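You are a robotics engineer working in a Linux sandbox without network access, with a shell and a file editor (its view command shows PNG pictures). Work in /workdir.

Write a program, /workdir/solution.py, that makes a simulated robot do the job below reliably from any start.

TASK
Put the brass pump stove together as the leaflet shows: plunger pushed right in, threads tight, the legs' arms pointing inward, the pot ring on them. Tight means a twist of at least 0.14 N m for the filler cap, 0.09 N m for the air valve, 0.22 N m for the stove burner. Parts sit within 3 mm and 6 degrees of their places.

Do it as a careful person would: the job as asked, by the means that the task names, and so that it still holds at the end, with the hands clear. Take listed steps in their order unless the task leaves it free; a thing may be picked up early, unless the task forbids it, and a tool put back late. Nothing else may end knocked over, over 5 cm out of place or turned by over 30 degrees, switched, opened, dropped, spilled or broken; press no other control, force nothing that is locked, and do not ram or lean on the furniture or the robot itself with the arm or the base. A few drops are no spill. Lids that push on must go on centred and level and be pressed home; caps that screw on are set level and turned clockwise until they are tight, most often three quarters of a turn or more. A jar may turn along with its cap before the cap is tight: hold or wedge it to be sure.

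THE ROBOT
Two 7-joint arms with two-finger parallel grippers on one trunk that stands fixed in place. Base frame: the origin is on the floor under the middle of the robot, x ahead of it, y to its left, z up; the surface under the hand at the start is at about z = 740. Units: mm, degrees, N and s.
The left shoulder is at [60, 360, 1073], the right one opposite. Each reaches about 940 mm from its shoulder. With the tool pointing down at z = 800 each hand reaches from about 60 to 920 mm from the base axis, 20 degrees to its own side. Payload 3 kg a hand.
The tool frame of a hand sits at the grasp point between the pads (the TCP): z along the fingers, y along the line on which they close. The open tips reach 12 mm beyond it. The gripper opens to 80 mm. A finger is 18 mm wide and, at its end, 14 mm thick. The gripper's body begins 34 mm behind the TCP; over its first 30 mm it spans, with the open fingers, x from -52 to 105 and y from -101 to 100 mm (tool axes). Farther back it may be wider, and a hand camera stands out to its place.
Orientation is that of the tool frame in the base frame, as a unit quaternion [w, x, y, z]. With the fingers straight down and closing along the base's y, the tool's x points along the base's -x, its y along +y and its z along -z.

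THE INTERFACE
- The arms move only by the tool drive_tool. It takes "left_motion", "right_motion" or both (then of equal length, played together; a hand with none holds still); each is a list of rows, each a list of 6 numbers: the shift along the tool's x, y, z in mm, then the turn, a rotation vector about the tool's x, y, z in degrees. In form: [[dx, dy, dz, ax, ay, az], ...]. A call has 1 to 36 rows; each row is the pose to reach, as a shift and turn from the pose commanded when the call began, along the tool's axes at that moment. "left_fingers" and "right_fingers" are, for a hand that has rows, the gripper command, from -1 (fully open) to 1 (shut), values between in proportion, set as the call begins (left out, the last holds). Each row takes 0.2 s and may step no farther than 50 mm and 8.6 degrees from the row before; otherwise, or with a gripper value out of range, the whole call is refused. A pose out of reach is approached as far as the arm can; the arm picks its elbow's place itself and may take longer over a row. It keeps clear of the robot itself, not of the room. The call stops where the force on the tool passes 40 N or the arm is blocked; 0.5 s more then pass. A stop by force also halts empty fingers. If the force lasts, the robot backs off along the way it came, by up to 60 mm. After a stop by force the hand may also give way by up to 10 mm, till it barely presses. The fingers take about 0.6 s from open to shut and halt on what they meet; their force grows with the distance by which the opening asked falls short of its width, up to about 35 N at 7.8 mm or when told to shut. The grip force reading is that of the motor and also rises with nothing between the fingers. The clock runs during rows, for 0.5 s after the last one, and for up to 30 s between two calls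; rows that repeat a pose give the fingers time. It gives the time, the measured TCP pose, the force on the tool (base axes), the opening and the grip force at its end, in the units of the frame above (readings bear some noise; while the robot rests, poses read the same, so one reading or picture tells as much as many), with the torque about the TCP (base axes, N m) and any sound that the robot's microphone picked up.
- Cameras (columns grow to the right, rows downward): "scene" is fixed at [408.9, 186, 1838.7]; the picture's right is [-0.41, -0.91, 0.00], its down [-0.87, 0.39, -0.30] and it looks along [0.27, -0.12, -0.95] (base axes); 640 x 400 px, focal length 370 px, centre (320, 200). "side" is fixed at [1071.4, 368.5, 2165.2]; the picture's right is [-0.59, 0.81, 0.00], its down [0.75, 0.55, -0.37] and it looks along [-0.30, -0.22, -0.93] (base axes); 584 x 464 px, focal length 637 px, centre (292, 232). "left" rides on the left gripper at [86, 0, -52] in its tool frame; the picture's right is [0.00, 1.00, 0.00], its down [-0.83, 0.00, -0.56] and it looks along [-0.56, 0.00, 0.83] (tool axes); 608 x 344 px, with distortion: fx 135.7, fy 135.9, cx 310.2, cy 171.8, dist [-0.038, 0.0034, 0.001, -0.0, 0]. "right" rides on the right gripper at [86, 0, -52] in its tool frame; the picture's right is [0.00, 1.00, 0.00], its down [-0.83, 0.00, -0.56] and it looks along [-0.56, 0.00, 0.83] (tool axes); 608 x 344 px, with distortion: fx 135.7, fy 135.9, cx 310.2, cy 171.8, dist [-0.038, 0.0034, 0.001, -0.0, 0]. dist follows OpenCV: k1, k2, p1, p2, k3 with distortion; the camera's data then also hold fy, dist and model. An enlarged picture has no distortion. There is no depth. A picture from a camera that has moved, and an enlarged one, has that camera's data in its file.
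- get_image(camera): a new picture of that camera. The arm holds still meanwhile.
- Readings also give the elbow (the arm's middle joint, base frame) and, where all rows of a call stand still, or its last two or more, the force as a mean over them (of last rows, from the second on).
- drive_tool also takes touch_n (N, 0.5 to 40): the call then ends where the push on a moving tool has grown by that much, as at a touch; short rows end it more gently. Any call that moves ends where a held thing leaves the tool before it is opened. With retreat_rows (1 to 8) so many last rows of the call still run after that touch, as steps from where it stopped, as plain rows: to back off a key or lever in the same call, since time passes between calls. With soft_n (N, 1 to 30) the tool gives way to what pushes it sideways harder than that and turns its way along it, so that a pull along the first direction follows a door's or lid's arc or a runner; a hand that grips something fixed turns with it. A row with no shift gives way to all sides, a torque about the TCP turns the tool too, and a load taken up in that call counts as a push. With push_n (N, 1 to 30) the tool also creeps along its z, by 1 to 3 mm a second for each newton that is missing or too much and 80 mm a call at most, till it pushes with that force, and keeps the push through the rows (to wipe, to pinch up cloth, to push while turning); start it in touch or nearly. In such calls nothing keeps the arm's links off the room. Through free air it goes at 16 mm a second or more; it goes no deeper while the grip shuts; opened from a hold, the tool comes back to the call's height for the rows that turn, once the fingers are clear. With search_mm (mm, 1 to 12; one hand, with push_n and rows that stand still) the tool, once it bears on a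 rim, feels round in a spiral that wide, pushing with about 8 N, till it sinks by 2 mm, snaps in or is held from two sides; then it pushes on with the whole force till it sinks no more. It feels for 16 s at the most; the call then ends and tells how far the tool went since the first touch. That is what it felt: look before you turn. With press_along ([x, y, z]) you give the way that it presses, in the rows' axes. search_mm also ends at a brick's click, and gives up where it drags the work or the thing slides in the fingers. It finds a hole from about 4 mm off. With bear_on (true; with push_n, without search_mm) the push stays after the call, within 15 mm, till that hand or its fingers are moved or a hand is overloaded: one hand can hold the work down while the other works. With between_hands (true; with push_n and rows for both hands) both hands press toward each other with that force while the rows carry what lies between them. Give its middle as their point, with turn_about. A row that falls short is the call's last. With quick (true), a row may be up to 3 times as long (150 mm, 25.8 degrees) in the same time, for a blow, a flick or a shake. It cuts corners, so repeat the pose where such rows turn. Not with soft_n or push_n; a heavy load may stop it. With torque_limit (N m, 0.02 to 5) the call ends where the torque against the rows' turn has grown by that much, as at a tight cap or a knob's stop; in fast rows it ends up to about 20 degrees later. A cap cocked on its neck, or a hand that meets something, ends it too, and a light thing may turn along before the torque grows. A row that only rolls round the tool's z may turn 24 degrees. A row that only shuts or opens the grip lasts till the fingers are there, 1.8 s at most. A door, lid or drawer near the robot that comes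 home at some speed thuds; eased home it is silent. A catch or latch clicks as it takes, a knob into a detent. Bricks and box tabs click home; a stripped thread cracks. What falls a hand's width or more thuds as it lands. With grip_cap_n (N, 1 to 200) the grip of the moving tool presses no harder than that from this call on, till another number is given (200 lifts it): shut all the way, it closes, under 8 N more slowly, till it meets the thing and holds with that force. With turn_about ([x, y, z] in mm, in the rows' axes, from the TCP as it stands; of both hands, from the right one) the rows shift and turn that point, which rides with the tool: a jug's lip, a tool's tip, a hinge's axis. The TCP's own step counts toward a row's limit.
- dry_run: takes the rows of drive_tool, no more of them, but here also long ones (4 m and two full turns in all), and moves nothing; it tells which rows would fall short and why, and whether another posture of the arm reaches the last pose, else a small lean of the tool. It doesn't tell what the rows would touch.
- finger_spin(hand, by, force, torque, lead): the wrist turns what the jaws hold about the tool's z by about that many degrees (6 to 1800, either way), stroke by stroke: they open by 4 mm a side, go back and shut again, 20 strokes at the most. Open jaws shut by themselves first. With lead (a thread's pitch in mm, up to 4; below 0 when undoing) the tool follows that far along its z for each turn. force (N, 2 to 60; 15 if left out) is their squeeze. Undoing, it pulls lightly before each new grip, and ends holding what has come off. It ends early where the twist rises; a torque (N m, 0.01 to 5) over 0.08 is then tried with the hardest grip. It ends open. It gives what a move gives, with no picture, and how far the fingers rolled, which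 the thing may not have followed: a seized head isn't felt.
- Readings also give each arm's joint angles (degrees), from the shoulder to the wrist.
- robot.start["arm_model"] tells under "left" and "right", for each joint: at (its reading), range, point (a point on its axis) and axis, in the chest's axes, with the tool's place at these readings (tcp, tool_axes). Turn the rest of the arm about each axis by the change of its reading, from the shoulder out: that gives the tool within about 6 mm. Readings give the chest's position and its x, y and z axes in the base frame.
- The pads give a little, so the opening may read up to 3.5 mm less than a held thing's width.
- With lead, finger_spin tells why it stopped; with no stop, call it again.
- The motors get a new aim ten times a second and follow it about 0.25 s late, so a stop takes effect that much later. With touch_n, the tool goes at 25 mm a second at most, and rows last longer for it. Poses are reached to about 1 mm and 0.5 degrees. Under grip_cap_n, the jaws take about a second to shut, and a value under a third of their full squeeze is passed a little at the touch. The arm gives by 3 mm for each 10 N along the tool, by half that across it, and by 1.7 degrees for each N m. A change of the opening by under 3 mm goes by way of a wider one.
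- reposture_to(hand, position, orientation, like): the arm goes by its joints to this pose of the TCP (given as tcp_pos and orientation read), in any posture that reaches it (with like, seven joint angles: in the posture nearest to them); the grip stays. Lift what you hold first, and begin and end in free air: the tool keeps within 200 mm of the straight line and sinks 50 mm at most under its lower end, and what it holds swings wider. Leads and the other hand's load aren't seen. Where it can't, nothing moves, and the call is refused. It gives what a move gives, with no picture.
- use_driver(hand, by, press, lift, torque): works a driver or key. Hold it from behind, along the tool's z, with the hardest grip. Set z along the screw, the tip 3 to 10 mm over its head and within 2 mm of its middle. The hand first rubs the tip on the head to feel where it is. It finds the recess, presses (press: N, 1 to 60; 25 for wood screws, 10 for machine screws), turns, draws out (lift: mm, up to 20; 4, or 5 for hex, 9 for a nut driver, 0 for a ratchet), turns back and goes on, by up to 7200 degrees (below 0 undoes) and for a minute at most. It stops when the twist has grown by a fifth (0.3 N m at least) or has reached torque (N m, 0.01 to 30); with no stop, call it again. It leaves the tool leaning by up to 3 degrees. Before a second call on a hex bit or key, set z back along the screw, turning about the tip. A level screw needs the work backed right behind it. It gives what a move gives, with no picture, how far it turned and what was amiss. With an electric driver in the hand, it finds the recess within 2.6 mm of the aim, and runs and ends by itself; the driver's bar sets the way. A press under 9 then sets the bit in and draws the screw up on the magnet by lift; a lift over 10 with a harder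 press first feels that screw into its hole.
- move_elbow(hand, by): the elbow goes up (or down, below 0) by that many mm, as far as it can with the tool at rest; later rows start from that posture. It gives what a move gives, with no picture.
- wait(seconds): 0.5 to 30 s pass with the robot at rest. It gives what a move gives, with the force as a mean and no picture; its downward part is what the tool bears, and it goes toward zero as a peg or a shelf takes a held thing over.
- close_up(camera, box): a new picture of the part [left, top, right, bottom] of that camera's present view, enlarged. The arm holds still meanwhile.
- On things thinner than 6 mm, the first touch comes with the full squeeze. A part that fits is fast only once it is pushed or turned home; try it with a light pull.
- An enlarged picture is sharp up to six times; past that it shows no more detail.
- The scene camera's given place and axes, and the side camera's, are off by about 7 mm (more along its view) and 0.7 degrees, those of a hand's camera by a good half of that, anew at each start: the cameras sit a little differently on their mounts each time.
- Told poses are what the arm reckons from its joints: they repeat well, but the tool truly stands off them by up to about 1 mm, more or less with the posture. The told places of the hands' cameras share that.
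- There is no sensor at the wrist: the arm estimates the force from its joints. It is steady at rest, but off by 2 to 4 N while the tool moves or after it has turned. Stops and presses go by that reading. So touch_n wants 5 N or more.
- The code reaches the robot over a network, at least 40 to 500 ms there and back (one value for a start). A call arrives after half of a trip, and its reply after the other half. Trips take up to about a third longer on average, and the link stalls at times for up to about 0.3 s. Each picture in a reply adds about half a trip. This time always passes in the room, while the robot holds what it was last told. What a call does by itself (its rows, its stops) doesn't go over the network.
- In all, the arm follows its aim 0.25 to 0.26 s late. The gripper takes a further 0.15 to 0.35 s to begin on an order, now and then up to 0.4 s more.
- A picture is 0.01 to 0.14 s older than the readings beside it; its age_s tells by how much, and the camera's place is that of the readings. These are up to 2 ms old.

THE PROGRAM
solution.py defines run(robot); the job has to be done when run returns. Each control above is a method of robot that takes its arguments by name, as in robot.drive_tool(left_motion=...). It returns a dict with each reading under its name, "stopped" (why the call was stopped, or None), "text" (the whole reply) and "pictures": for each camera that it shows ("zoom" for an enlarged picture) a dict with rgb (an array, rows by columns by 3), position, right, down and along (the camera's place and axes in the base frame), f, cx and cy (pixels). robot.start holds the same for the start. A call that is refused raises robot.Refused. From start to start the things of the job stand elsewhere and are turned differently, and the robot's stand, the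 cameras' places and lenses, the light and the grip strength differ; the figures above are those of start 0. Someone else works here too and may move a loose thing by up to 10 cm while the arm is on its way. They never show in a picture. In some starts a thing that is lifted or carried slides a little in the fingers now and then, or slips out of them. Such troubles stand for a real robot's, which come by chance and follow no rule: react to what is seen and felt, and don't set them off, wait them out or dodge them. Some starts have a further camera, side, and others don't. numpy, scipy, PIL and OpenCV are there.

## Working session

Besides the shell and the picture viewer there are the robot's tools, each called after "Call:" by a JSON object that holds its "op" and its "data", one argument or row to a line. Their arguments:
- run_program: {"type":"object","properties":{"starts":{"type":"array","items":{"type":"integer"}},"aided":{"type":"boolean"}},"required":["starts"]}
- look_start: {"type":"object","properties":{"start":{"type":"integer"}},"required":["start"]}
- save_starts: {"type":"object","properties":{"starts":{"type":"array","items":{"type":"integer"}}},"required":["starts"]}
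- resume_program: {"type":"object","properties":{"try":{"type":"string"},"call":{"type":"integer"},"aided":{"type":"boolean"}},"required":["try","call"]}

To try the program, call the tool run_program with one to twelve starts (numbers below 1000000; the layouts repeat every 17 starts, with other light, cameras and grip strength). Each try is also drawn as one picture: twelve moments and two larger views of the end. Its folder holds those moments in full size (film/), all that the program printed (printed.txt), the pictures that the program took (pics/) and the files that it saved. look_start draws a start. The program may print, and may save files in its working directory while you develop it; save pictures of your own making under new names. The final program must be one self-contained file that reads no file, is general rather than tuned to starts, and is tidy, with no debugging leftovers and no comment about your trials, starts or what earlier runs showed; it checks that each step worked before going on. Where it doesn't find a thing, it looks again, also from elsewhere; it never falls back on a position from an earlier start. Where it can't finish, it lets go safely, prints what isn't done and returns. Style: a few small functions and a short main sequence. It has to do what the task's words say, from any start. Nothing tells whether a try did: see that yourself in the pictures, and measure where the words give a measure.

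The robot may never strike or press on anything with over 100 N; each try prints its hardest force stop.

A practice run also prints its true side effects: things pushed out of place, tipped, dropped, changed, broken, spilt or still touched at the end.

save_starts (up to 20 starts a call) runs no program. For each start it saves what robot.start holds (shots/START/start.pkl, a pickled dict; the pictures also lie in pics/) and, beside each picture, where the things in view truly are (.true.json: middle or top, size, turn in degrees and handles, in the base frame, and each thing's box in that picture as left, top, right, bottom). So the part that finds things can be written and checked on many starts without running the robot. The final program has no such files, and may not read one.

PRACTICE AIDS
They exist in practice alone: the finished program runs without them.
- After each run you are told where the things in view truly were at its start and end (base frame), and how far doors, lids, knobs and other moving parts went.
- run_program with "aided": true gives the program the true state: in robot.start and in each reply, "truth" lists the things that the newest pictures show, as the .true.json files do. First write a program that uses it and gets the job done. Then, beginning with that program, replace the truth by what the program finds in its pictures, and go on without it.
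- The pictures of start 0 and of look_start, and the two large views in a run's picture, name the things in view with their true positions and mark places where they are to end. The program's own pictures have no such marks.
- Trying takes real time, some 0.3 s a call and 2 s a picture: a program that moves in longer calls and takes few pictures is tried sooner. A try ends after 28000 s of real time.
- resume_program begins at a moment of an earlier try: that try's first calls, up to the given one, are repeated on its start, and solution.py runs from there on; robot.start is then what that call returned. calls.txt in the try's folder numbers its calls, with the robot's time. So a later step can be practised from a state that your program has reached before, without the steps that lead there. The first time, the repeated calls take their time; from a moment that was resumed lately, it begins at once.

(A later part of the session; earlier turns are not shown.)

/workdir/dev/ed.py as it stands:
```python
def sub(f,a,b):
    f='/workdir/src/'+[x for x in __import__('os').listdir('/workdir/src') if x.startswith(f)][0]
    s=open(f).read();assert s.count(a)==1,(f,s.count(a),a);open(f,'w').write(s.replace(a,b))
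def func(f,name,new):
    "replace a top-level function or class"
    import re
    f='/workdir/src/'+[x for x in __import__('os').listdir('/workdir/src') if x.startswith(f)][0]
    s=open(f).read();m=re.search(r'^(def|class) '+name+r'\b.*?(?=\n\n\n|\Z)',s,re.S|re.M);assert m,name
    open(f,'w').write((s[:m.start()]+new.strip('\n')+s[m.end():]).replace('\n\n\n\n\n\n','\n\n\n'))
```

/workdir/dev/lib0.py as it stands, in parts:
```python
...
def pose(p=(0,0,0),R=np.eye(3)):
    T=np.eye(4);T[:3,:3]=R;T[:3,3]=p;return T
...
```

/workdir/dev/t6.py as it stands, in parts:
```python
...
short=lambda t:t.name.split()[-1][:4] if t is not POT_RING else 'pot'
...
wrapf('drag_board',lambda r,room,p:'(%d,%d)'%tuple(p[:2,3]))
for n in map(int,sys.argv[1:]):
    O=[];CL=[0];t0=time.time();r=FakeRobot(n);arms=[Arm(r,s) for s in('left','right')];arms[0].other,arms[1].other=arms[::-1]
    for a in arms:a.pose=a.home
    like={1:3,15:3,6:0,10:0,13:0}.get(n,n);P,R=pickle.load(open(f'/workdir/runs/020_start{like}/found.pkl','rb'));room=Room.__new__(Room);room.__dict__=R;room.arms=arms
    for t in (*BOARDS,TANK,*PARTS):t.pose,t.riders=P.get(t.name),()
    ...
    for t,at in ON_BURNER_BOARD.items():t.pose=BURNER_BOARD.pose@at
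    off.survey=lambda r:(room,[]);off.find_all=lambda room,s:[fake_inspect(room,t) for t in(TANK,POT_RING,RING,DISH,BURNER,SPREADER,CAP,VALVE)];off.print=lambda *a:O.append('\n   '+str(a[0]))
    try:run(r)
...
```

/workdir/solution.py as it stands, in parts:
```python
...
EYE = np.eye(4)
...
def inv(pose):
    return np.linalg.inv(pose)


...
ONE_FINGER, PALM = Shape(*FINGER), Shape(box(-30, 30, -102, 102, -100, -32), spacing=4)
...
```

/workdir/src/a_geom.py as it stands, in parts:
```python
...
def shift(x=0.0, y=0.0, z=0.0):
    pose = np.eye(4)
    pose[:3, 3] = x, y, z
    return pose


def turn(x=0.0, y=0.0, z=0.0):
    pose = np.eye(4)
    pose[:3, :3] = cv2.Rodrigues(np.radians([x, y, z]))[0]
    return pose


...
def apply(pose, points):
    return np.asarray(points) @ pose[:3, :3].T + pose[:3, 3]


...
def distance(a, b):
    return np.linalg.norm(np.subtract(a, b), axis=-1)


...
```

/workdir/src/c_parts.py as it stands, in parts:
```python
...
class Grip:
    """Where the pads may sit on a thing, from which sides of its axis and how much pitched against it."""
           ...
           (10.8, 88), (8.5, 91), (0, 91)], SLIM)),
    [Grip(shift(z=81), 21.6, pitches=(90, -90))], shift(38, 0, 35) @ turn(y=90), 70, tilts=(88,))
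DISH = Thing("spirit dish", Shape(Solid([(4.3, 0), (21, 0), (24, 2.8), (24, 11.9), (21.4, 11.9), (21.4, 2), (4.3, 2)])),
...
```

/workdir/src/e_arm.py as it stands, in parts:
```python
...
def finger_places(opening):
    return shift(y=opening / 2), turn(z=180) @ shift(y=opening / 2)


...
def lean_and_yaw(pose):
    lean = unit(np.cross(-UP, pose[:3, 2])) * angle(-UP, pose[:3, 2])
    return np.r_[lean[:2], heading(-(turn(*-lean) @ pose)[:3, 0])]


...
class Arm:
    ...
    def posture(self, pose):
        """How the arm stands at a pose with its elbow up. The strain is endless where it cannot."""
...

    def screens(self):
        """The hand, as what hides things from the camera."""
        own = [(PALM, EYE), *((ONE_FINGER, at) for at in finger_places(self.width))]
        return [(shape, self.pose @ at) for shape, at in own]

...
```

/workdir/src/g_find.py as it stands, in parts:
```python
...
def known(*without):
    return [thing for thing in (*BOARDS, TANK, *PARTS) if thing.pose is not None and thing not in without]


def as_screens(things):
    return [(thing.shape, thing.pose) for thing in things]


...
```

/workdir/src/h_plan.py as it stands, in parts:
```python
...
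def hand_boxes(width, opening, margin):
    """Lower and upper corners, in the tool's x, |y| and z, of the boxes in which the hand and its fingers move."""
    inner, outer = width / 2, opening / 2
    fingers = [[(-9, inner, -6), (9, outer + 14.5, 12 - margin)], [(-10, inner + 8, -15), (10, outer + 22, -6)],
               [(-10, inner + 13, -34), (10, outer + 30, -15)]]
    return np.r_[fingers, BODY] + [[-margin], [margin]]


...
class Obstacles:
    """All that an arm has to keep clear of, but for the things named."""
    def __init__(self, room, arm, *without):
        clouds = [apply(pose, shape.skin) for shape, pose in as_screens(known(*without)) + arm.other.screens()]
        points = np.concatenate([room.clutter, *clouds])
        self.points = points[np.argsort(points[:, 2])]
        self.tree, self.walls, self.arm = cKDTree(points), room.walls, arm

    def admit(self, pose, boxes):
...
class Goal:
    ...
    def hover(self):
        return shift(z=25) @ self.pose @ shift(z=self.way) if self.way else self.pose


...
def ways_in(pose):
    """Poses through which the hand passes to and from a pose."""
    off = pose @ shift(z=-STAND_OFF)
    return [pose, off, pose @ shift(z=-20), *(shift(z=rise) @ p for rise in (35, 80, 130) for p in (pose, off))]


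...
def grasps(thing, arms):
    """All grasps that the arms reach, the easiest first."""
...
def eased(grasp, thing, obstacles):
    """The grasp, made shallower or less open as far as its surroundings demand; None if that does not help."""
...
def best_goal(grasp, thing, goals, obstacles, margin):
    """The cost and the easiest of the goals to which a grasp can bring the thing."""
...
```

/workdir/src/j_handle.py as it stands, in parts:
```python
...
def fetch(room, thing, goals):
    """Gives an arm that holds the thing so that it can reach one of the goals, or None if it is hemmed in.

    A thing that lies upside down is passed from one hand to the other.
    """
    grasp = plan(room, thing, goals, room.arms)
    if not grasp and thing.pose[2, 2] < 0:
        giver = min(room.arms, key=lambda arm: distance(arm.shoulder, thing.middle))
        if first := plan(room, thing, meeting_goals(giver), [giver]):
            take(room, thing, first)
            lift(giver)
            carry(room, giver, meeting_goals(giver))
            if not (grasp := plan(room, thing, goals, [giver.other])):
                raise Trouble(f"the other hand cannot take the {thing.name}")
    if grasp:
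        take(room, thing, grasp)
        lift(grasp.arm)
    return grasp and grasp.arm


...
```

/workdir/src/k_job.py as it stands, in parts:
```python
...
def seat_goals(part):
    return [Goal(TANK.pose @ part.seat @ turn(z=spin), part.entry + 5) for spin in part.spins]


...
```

```bash
cd /workdir/dev && python3 - <<'E'
s=open('t6.py').read()
s=s.replace("for n in map(int,sys.argv[1:]):\n    O=[];CL=[0];t0=time.time();r=","O=[];CL=[0]\ndef setup(n):\n    r=").replace("    off.survey=lambda","    return r,room\nfor n in map(int,sys.argv[1:] if __name__=='__main__' else []):\n    O.clear();CL[0]=0;t0=time.time();r,room=setup(n)\n    off.survey=lambda")
open('t6.py','w').write(s)
E
cat > t4.py <<'E'
from t6 import *
r,room=setup(6);TANK.pose=shift(640,-40,740)@turn(z=-120);BURNER.pose=None
for th in(CAP,PLUNGER):
  for g in grasps(th,room.arms)[:6]:
    ob=Obstacles(room,g.arm,th);e=eased(g,th,ob);p=g.arm.posture(th.pose@g.at)
    print(g.arm.side,round(g.cost,2),lean_and_yaw(th.pose@g.at),round(p.roll),p.strain,e and (e.cost,best_goal(e,th,seat_goals(th),ob,3)[0]),[int(ob.admit(q,hand_boxes(g.width,g.width+8,1.5))) for q in ways_in(th.pose@g.at@shift(z=-4.5))])
E
OMP_NUM_THREADS=1 python3 t4.py | sed 's/np.float64//g'
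```

```text
left 0.49 [ -0.  -0. -29.] -7 0.12140063581009315 None [0, 1, 0, 0, 1, 1, 1, 1, 1]
left 0.49 [ -0.  -0. -14.] 8 0.12140063581009315 None [0, 1, 0, 0, 1, 1, 1, 1, 1]
left 0.51 [ -0.  -0. -44.] -22 0.12140063581009315 None [0, 1, 1, 1, 1, 1, 1, 1, 1]
left 0.51 [ 0. -0.  1.] 23 0.12140063582884537 None [0, 1, 0, 0, 1, 1, 1, 1, 1]
left 0.55 [ -0.  -0. -59.] -37 0.12140063581009272 ((0.5452944681198872), (0.05102740549425514)) [1, 1, 1, 1, 1, 1, 1, 1, 1]
left 0.55 [ 0. -0. 16.] 38 0.12140063581009272 None [0, 1, 0, 1, 1, 1, 1, 1, 1]
right 17.1 [ 0.52 14.99 88.  ] 89 0.0 None [0, 0, 0, 1, 1, 1, 1, 1, 1]
right 17.57 [ 0.  0. 88.] 88 0.17972562474783843 ((19.06550798449824), inf) [1, 1, 1, 1, 1, 1, 1, 1, 1]
right 17.85 [ 1.05 29.98 88.  ] 89 0.0 None [0, 0, 0, 1, 0, 0, 0, 1, 1]
right 19.04 [  0.52  14.99 -92.  ] -91 0.4808850956713922 None [0, 0, 0, 1, 1, 1, 1, 1, 1]
right 19.43 [ 1.57 44.97 88.  ] 89 0.08189935034600217 None [0, 0, 0, 0, 0, 0, 0, 0, 0]
right 19.58 [ -0.   0. -92.] -92 0.6756603535612423 ((21.076289859881335), inf) [1, 1, 1, 1, 1, 1, 1, 1, 1]
```

```bash
cd /workdir/dev && python3 - <<'E'
from ed import *
sub('c','Grip(shift(z=81), 21.6','Grip(shift(z=82.5), 21.6')
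sub('e','''    def screens(self):
        """The hand, as what hides things from the camera."""
        own = [(PALM, EYE), *((ONE_FINGER, at) for at in finger_places(self.width))]
        return [(shape, self.pose @ at) for shape, at in own]''','''    def screens(self, parked=False):
        """The shapes of the hand with their poses, as it stands or when it is parked."""
        own = [(PALM, EYE), *((ONE_FINGER, at) for at in finger_places(self.width))]
        return [(shape, (self.home if parked else self.pose) @ at) for shape, at in own]''')
sub('h','''        clouds = [apply(pose, shape.skin) for shape, pose in as_screens(known(*without)) + arm.other.screens()]
        points = np.concatenate([room.clutter, *clouds])''','''        shapes = as_screens(known(*without)) + arm.other.screens(parked=not arm.other.load)
        points = np.concatenate([room.clutter, *(apply(pose, shape.skin) for shape, pose in shapes)])''')
sub('j','thing.pose[2, 2] < 0:','thing.pose[2, 2] < -0.2:')
E
export OMP_NUM_THREADS=1; (timeout 560 python3 t6.py 0 1 2 3 4 5 6 7 & timeout 560 python3 t6.py 8 9 10 11 12 13 14 15 16; wait) 2>&1 | uniq | tail -60
```

```text
8 cpu19 sim765 burn:L>(768,204,0) tank:L^35>^35(660,20,-45) cap:L^21!>^11 valv:L plun:R dish:L burn:L ring:R spre:L^11>^12 1:R^13>^12 2:R^13>^12 3:R^13>^11 pot:L>
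0 cpu21 sim787 burn:L>(672,172,0) dish:R>(720,-500,-45) tank:L^23>^23(640,-40,-75) cap:L^17>^11 valv:L^11!>^11 plun:R>^14 dish:R burn:L ring:R spre:R 1:R^13>^12 2:R^13>^11 3:R^13>^11 pot:L>
1 cpu12 sim414 tank:L>(660,40,-59) cap:L valv:L 
   Trouble: no hand can get at the pump plunger. 
   Trouble: no hand can get at the pump plunger.
9 cpu15 sim429 dish:L>(768,444,45) tank:R^23>^23(660,-40,-59) cap:L valv:L 
   Trouble: no hand can get at the pump plunger. 
   Trouble: no hand can get at the pump plunger.
10 cpu12 sim394 tank:L^11>^11(660,-40,-59) cap:L valv:L 
   Trouble: no hand can get at the pump plunger. 
   Trouble: no hand can get at the pump plunger.
2 cpu14 sim376 burn:R>(704,-500,-45) tank:L^12>^11(640,-20,-45) cap:L 
   Trouble: no hand can get at the air valve. 
   Trouble: no hand can get at the air valve.
11 cpu9 sim332 tank:L>(660,-20,-59) cap:L 
   Trouble: no hand can get at the air valve. 
   Trouble: no hand can get at the air valve.
3 cpu9 sim169 tank:L^12>^11(660,40,-75) 
   Trouble: no hand can get at the filler cap. 
   Trouble: no hand can get at the filler cap.
4 cpu12 sim336 tank:R>(640,-20,-59) cap:L 
   Trouble: no hand can get at the air valve. 
   Trouble: no hand can get at the air valve.
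5 cpu19 sim567 burn:R^12>^60(656,-484,0) spre:R>(752,-452,45) tank:L^35>^35(660,-40,-59) cap:L valv:L ring:R>(736,-548,180) plun:R 
   Trouble: there is no free way for the right arm. 
   Trouble: the pump plunger has moved. 
   Trouble: the pump plunger has moved.
12 cpu36 sim200 
   Trouble: the spirit dish cannot be moved. 
   Trouble: no hand can get at the filler cap. 
   Trouble: no hand can get at the filler cap.
6 cpu20 sim748 burn:L>(720,460,45) tank:R^23>^23(640,-40,-45) cap:L valv:L plun:R dish:L burn:L ring:R spre:R 1:R^13>^11 2:R^13>^11 3:R^13>^11 pot:L>
13 cpu27 sim192 
   Trouble: the burner cannot be moved. 
   Trouble: the burner cannot be moved. cap:L^11>^11 
   Trouble: there is no room to turn the filler cap. 
   Trouble: there is no room to turn the filler cap.
14 cpu12 sim404 tank:L>(660,-40,-59) cap:L^7>^24 valv:L 
   Trouble: no hand can get at the pump plunger. 
   Trouble: no hand can get at the pump plunger.
7 cpu23 sim235 dish:L>(720,476,45) tank:L^23>^23(660,60,-149) tank:R>(660,60,-75) 
   Trouble: no hand can get at the filler cap. 
   Trouble: no hand can get at the filler cap.
15 cpu53 sim690 burn:R>(656,-388,-45) tank:L^11>^11(660,40,-75) cap:L^23>^24 valv:L plun:R dish:L burn:R ring:R 
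   Trouble: no hand can get at the flame spreader. 
   Trouble: no hand can get at the flame spreader.
16 cpu31 sim261 tank:R^11>^11(640,-40,-45) cap:L^23>^69 
   Trouble: the other hand cannot take the filler cap. 
   Trouble: the filler cap has moved. 
   Trouble: the filler cap has moved.
```

```bash
cd /workdir/dev && cat > why.py <<'E'
from t6 import *
from collections import Counter
def why(self,pose,boxes):
    posture=self.arm.posture(pose)
    if not np.isfinite(posture.strain):return 'reach'
    if self.admit(pose,boxes):return ''
    def who(p):
        return min([(distance(apply(t.pose,t.shape.skin),p).min(),short(t)) for t in known()]+[(.1,'room/arm')])[1]
    q=apply(inv(pose),self.points);q[:,1]=abs(q[:,1])
    for k,b in enumerate(boxes):
        m=((q>=b[0])&(q<=b[1])).all(1)&(self.points[:,2]>743)
        if m.any():return 'box%d:%s'%(k,who(self.points[m][0]))
    balls=np.r_[apply(pose,[(0,0,-165),(0,0,-215)]),apply(posture.forearm,FOREARM)];d,i=self.tree.query(balls);m=d<[58,58,80,72,72,72,72]
    if m.any():return 'ball%d:%s'%(m.argmax(),who(self.points[i[m.argmax()]]))
    return 'table/wall'
def explain(room,th,goals,arms=None,k=6):
    G=grasps(th,arms or room.arms);print(th.name,len(G))
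    for g in G[:k]:
        ob=Obstacles(room,g.arm,th);e=eased(g,th,ob);B=hand_boxes(g.width,g.width+8,1.5)
        s=[(i,w) for i,q in enumerate(ways_in(th.pose@g.at@shift(z=-4.5))) if (w:=why(ob,q,B))][:3]
        if e:
            B=hand_boxes(g.width,g.width+12,3);s=Counter()
            for goal in goals:
                poses=[goal.pose@shift(z=way)@e.at for way in np.linspace(0,goal.way,4)]
                s[next(('%d %s'%(i,w) for i,p in enumerate((*poses,goal.hover()@e.at,*ways_in(poses[0])[1:5])) if (w:=why(ob,p,B))),'OK')]+=1
        print('  ',g.arm.side[0],round(g.cost,1),lean_and_yaw(th.pose@g.at).round(),dict(s))
E
cat > t4.py <<'E'
from why import *
for n,th in((2,VALVE),(4,VALVE),(11,VALVE),(3,CAP),(15,SPREADER)):
    r,room=setup(n);TANK.pose=shift(670,30,740)@turn(z=-110);explain(room,th,seat_goals(th),k=4)
E
OMP_NUM_THREADS=1 python3 t4.py | sed 's/np.float64//g'
```

```text
air valve 2
   l 13.3 [  4. -36.   6.] {0: 'box5:boar', 1: 'reach', 2: 'box5:boar'}
   l 14.2 [   4.  -36. -174.] {0: 'box5:boar', 1: 'reach', 4: 'reach'}
air valve 0
air valve 0
filler cap 30
   l 7.4 [  4. -21. -49.] {0: 'box5:pot'}
   l 8.2 [ 10. -27. -36.] {0: 'box5:boar'}
   l 9.4 [ 18. -31. -23.] {0: 'box5:boar'}
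   l 9.9 [-12. -19. -63.] {0: 'box0:boar'}
flame spreader 18
   r 7.4 [  7. -23.  17.] {0: 'box0:boar', 1: 'box3:1', 2: 'box3:1'}
   r 10.0 [   7.  -23. -163.] {0: 'box0:boar', 1: 'box3:1', 2: 'box3:1'}
   r 10.4 [ 11. -34.  17.] {0: 'box0:boar', 1: 'reach', 2: 'reach'}
   r 11.2 [ -8. -35. -13.] {0: 'box0:boar', 1: 'box5:tank', 2: 'box5:tank'}
```

```bash
cd /workdir; wc src/*.py; cat src/a_geom.py src/b_shape.py src/c_parts.py
```

```text
   87   258  2088 src/a_geom.py
   96   637  5055 src/b_shape.py
  118   823  6040 src/c_parts.py
  156  1052  8466 src/d_vision.py
  154   894  7707 src/e_arm.py
   54   294  2681 src/f_calib.py
  162  1020  8373 src/g_find.py
  158  1024  7840 src/h_plan.py
  135   902  7025 src/i_look.py
  227  1267 10524 src/j_handle.py
  158   823  6628 src/k_job.py
 1505  8994 72427 total
"""Puts the brass pump stove together in the leaflet's order.

Things are found by fitting the outlines of their shapes to the edges in the pictures.
Poses are 4 x 4 matrices in the base frame; units are mm, degrees, N and N m.
"""
from dataclasses import dataclass
from functools import cached_property
from itertools import combinations, product, takewhile

import cv2
import numpy as np
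from scipy import ndimage
from scipy.linalg import block_diag
from scipy.optimize import least_squares
from scipy.spatial import cKDTree
from scipy.spatial.transform import Rotation

# ---------------------------------------------------------------- geometry

EYE, AXES, UP = np.eye(4), np.eye(3), np.array([0.0, 0.0, 1.0])


def unit(v):
    return v / (np.linalg.norm(v, axis=-1, keepdims=True) + 1e-12)


def shift(x=0.0, y=0.0, z=0.0):
    pose = np.eye(4)
    pose[:3, 3] = x, y, z
    return pose


def turn(x=0.0, y=0.0, z=0.0):
    pose = np.eye(4)
    pose[:3, :3] = cv2.Rodrigues(np.radians([x, y, z]))[0]
    return pose


def inv(pose):
    return np.linalg.inv(pose)


def apply(pose, points):
    return np.asarray(points) @ pose[:3, :3].T + pose[:3, 3]


def as_row(pose):
    return np.r_[pose[:3, 3], Rotation.from_matrix(pose[:3, :3]).as_rotvec(degrees=True)]


def as_pose(row):
    return shift(*row[:3]) @ turn(*row[3:])


def about(point, motion):
    return shift(*point) @ motion @ shift(*-np.asarray(point))


def angle(a, b):
    return np.degrees(np.arccos(np.clip(np.dot(a, b), -1, 1)))


def distance(a, b):
    return np.linalg.norm(np.subtract(a, b), axis=-1)


def heading(v):
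    return np.degrees(np.arctan2(v[1], v[0]))


def grid(*axes):
    return np.stack(np.meshgrid(*axes, indexing="ij"), -1)


def thin(points, pitch):
    """The first of the points in each cube of that size."""
    return points[np.unique(np.round(points / pitch) @ [1e8, 1e4, 1], return_index=True)[1]]


def cross(a, b):
    return np.array([a[1] * b[2] - a[2] * b[1], a[2] * b[0] - a[0] * b[2], a[0] * b[1] - a[1] * b[0]])


def wrap(degrees):
    return (degrees + 180) % 360 - 180


# ---------------------------------------------------------------- shapes


def polygon(sides):
    a = 2 * np.pi * (np.arange(sides) + 0.5) / sides
    return np.c_[np.cos(a), np.sin(a)] / np.cos(np.pi / sides)


ROUND, SLIM, SQUARE = polygon(48), polygon(24), polygon(4)


class Solid:
    """A convex section, scaled along z by a closed profile of (scale, z) corners."""

    def __init__(self, profile, section=ROUND, at=EYE):
        self.profile, self.section, self.at = np.array(profile, float), np.array(section, float), at

    def contains(self, points):
        p = apply(inv(self.at), points)
        normals = (np.roll(self.section, -1, 0) - self.section) @ [[0, -1], [1, 0]]
        normals /= (normals * self.section).sum(1)[:, None]
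        r = np.hypot(p[:, 0], p[:, 1]) if len(normals) > 8 else (p[:, :2] @ normals.T).max(1)
        inside = np.zeros(len(p), bool)
        for (r0, z0), (r1, z1) in zip(self.profile, np.roll(self.profile, -1, 0)):
            if z0 != z1:
                inside ^= ((z0 > p[:, 2]) != (z1 > p[:, 2])) & (r < r0 + (p[:, 2] - z0) * (r1 - r0) / (z1 - z0))
        return inside

    def edges(self, spacing):
        """Short pieces of the mesh's edges: middle, vector and the normals of the faces on both sides."""
        v = apply(self.at, [[(*(r * s), z) for s in self.section] for r, z in self.profile])
        around, along = np.roll(v, -1, 1) - v, np.roll(v, -1, 0) - v
        face = unit(np.cross(around + np.roll(around, -1, 0), along))
        edges = np.concatenate([np.stack([v, around, face, np.roll(face, 1, 0)], 2),
                                np.stack([v, along, face, np.roll(face, 1, 1)], 2)]).reshape(-1, 4, 3)
        bend = np.linalg.norm(edges[:, 2] - edges[:, 3], axis=1)
        count = np.ceil(np.linalg.norm(edges[:, 1], axis=1) / spacing - 1e-6).astype(int) * (bend > 1e-4)
        pieces = np.repeat(edges, count, 0)
        pieces[:, 1] /= np.repeat(count, count)[:, None]
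        pieces[:, 0] += pieces[:, 1] * np.concatenate([np.arange(n) + 0.5 for n in count])[:, None]
        return pieces


def rod(radius, z0, z1, section=ROUND, at=EYE):
    return Solid([(0, z0), (radius, z0), (radius, z1), (0, z1)], section, at)


def box(x0, x1, y0, y1, z0, z1, at=EYE):
    return rod(1, z0, z1, SQUARE * [(x1 - x0) / 2, (y1 - y0) / 2], at @ shift((x0 + x1) / 2, (y0 + y1) / 2))


class Shape:
    """A union of solids that knows its outline from any viewpoint."""

    def __init__(self, *solids, spacing=1.5):
        edges = [solid.edges(spacing) for solid in solids]
        self.pieces = np.concatenate(edges)
        points = self.pieces[:, 0]
        self.sharp = (self.pieces[:, 2] * self.pieces[:, 3]).sum(1) < 0.8
        self.cell = spacing / 3
        self.low, self.high = points.min(0) - 2 * self.cell, points.max(0) + 2 * self.cell
        filled = np.zeros(((self.high - self.low) / self.cell).astype(int) + 2, bool)
        for solid, own in zip(solids, edges):
            span = ((own[:, 0] - self.low) / self.cell).astype(int)
            cells = grid(*map(np.arange, span.min(0), span.max(0) + 2)).reshape(-1, 3)
            filled[tuple(cells[solid.contains(self.low + self.cell * cells)].T)] = True
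        self.core = ndimage.binary_erosion(filled)
        self.skin = thin(np.r_[points[self.sharp], self.low + self.cell * np.argwhere(filled & ~self.core)], 3)
        self.shell = thin(self.skin, 11)
        self.middle = np.array([0, 0, (self.low[2] + self.high[2]) / 2])
        self.radius = np.linalg.norm(points - self.middle, axis=1).max()

    def hides(self, points, eye):
        """Which points the shape hides from the eye, all in its own frame."""
        rays = unit(eye - points) + 1e-9
        a, b = (self.low - points) / rays, (self.high - points) / rays
        enter, leave = np.maximum(np.minimum(a, b).max(1), self.cell), np.maximum(a, b).min(1)
        hidden = leave > enter
        steps = enter[hidden, None] + (leave - enter)[hidden, None] * np.linspace(0, 1, 28) ** 1.5
        cells = ((points - self.low)[hidden, None] + steps[..., None] * rays[hidden, None]) / self.cell + 0.5
        index = np.ravel_multi_index(cells.astype(int).T, self.core.shape, mode="clip")
        hidden[hidden] = self.core.ravel()[index].any(0)
        return hidden

    def outline(self, pose, eye, screens=()):
        """Middles, vectors and weights of the edges seen from the eye, past (shape, pose) screens."""
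        own_eye = apply(inv(pose), eye)
        faces = (np.einsum("nkj,nj->nk", self.pieces[:, 2:], own_eye - self.pieces[:, 0]) > 0).sum(1)
        seen = np.flatnonzero((faces == 1) | (self.sharp & (faces == 2)))
        for shape, at in [(self, pose), *screens]:
            seen = seen[~shape.hides(apply(inv(at) @ pose, self.pieces[seen, 0]), apply(inv(at), eye))]
        points, vectors = apply(pose, self.pieces[seen, 0]), self.pieces[seen, 1] @ pose[:3, :3].T
        length = np.sqrt(np.abs((vectors ** 2).sum(1) - (vectors * unit(points - eye)).sum(1) ** 2))
        return points, vectors, length / faces[seen]


# ---------------------------------------------------------------- the stove and its boards

ANY_SIDE, ANY_PITCH, FLIP = range(0, 360, 15), range(-84, 85, 12), turn(x=180)
SOCKETS, NECK = [turn(z=a) @ shift(89.7) for a in (60, 180, 300)], turn(z=-120) @ shift(55.9)
HOLDERS, BOARD = [shift(108, y) for y in (20, -40, -100)], box(-134.4, 134.4, -119.4, 119.4, 0, 12)


@dataclass
class Grip:
    """Where the pads may sit on a thing, from which sides of its axis and how much pitched against it."""
    at: np.ndarray
    width: float
    sides: tuple = ANY_SIDE
    pitches: tuple = ANY_PITCH
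    cost: float = 0


def round_grips(width, from_above, from_below):
    return [Grip(shift(z=from_above), width), Grip(shift(z=from_below) @ FLIP, width)]


@dataclass
class Thread:
    turns: float
    lead: float
    tight: float


@dataclass(eq=False)
class Thing:
    """It looks the same again after `period` degrees and may lie at the `tilts`.

    Its `seat` is in the tank's frame, and it meets the stove `entry` mm before it gets there.
    """
    name: str
    shape: Shape
    grips: list = ()
    seat: np.ndarray = None
    entry: float = 0
    spins: tuple = ANY_SIDE
    thread: Thread = None
    colour: str = None
    period: float = 0
    tilts: tuple = (0, 180, 28, 75, 152, 105)
    pose: np.ndarray = None
    riders: tuple = ()

    @property
    def middle(self):
        return apply(self.pose, self.shape.middle)

    @property
    def points(self):
        return apply(self.pose, self.shape.shell)

    def move_to(self, pose):
        """Notes a new pose, for the thing and for all that rides on it."""
        for rider in self.riders:
            rider.pose = pose @ inv(self.pose) @ rider.pose
        self.pose = pose


TANK = Thing("tank", Shape(
    Solid([(0, 6), (78.2, 6), (80.3, 6.9), (81.2, 9), (81.2, 51.5), (80, 54.1), (62, 68), (30, 79), (0, 82)],
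          polygon(96)),
    Solid([(0, 75), (8.55, 75), (8.55, 100), (3.5, 100), (3.5, 116), (0, 116)], SLIM), rod(9.2, 60, 88, SLIM, NECK),
    Solid([(0, 70), (11.1, 70), (11.1, 108), (10, 108), (8, 106), (8, 75), (0, 75)], SLIM, shift(z=35) @ turn(y=90)),
    *(Solid([(0, 0), (6.8, 0), (6.8, 58), (5.5, 58), (4.1, 56.6), (4.1, 16), (0, 16)], SQUARE, at) for at in SOCKETS),
    spacing=3), [Grip(shift(z=93.4), 17.1, pitches=range(-36, 37, 12))], colour="brass", period=360, tilts=(0,))
CAP = Thing("filler cap", Shape(
    Solid([(0, 9), (10, 9), (10, 1.6), (11.6, 0), (15, 0), (15, 13), (6.75, 13), (6.75, 22), (4.55, 22), (2.85, 20.3),
           (2.85, 13), (0, 13)])),
    round_grips(30, 9, 6.5), NECK @ shift(z=79.5), 8.5, thread=Thread(3, 1.5, 0.14), colour="brass")
VALVE = Thing("air valve", Shape(
    Solid([(0, 0), (2.5, 0), (2.5, 8.2), (6, 8.2), (6, 11.5), (0, 11.5)], SLIM),
    rod(1, -1.8, 1.8, [(4.7, -8.5), (13.6, -1.9), (13.6, 7.5), (-13.6, 7.5), (-13.6, -1.9), (-4.7, -8.5)],
        shift(z=20) @ turn(x=90)), spacing=1),
    [Grip(shift(z=21.5), 3.6, (0, 180)), Grip(shift(z=22.5), 27.2, (90, 270), cost=2)], NECK @ shift(z=93.3), 8.2,
    thread=Thread(3, 1, 0.09), colour="steel", period=180, tilts=(0, 102, 70))
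PLUNGER = Thing("pump plunger", Shape(
    Solid([(0, 0), (5.5, 0), (7.4, 2.5), (7.4, 9.8), (2.6, 9.8), (2.6, 58), (5, 58), (7.4, 60.5), (7.4, 70), (10.8, 70),
           (10.8, 88), (8.5, 91), (0, 91)], SLIM)),
    [Grip(shift(z=82.5), 21.6, pitches=(90, -90))], shift(38, 0, 35) @ turn(y=90), 70, tilts=(88,))
DISH = Thing("spirit dish", Shape(Solid([(4.3, 0), (21, 0), (24, 2.8), (24, 11.9), (21.4, 11.9), (21.4, 2), (4.3, 2)])),
             round_grips(48, 9, 3), shift(z=100), 16, colour="brass")
BURNER = Thing("burner", Shape(
    Solid([(0, 13), (3.6, 13), (3.6, 1.6), (5.2, 0), (9.8, 0), (9.8, 14.4), (7.3, 14.4), (7.3, 23.4), (0, 23.4)], SLIM),
    Solid([(0, 43), (23.7, 43), (23.7, 46), (19.9, 46), (19.9, 58.2), (17.5, 60.5), (12, 60.5), (12, 66.3), (10.3, 67.8),
           (0, 67.8)])),
    [Grip(shift(z=55.4), 39.8, pitches=(0,)), Grip(shift(z=44.5), 47.4, cost=1), Grip(shift(z=6) @ FLIP, 19)],
    shift(z=103), 13, thread=Thread(4, 1.25, 0.22), tilts=(0, 180, 73, 100, 45, 135))
RING = Thing("flame ring", Shape(Solid([(21.1, 0), (24.9, 0), (27.3, 7.5), (27.3, 17.9), (24.3, 17.9)])),
             round_grips(54.6, 13, 9), shift(z=149), 14.5, colour="black")
SPREADER = Thing("flame spreader", Shape(
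    Solid([(0, 8), (12.3, 8), (12.3, 1.5), (13.8, 0), (16, 0), (16, 13.8), (9, 16.2), (0, 17)])),
    round_grips(32, 13.4, 6.5), shift(z=163.5), 7.3, colour="steel")
LEG = Shape(Solid([(0, 0), (2, 0), (3.4, 2), (3.4, 169), (2, 173), (0, 173)], SQUARE), box(-50, 0, -3.4, 3.4, 157, 164),
            spacing=2)
LEGS = [Thing(f"leg {k + 1}", LEG, [Grip(shift(z=158), 6.8, (0, 180)), Grip(shift(z=135), 6.8, (90, 270), cost=3)],
              at @ shift(z=16), 42, (0,), colour="black", period=360, tilts=(90, -90)) for k, at in enumerate(SOCKETS)]
POT_RING = Thing("pot ring", Shape(
    Solid([(62.9, 0), (77.1, 0), (77.1, 9.5), (62.9, 9.5)], polygon(96)),
    *(box(63.5, 77.5, -3, 3, 8, 12.3, turn(z=a)) for a in range(0, 360, 60)), spacing=3),
    [Grip(turn(z=a) @ shift(70, 0, 5), 14.2, (90, 270), (0, -15, 15, -30, 30)) for a in range(0, 360, 20) if a % 60],
    shift(z=180), 9, range(0, 360, 60), colour="steel", period=60, tilts=(0, 8, 180))
BURNER_BOARD = Thing("burner board", Shape(
    BOARD, *(rod(10, 11, 42, SQUARE, at) for at in HOLDERS), box(-110, -78, -44, -38, 11, 22),
    box(-110, -78, 31, 37, 11, 25.6), *(box(x, x + 4.6, -44, -38, 11, 27.8) for x in (-110, -82.6)),
    *(box(x, x + 4.6, 31, 37, 25, 30.6) for x in (-106.4, -86.2)), spacing=3),
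    [Grip(shift(-94, -41, 23.4), 6, (0, 180), (0,))], period=360, tilts=(0,))
GRATE_BOARD = Thing("grate board", Shape(
    BOARD, box(-21, 111, 31, 39, 11, 22), box(-21, 111, -39, -31, 11, 22),
    Solid([(3.2, 11), (9, 11), (9, 24), (3.2, 24)], SLIM, shift(-92)), spacing=3), period=360, tilts=(0,))

PARTS = [CAP, VALVE, PLUNGER, DISH, BURNER, RING, SPREADER, *LEGS, POT_RING]
BOARDS = [BURNER_BOARD, GRATE_BOARD]
```

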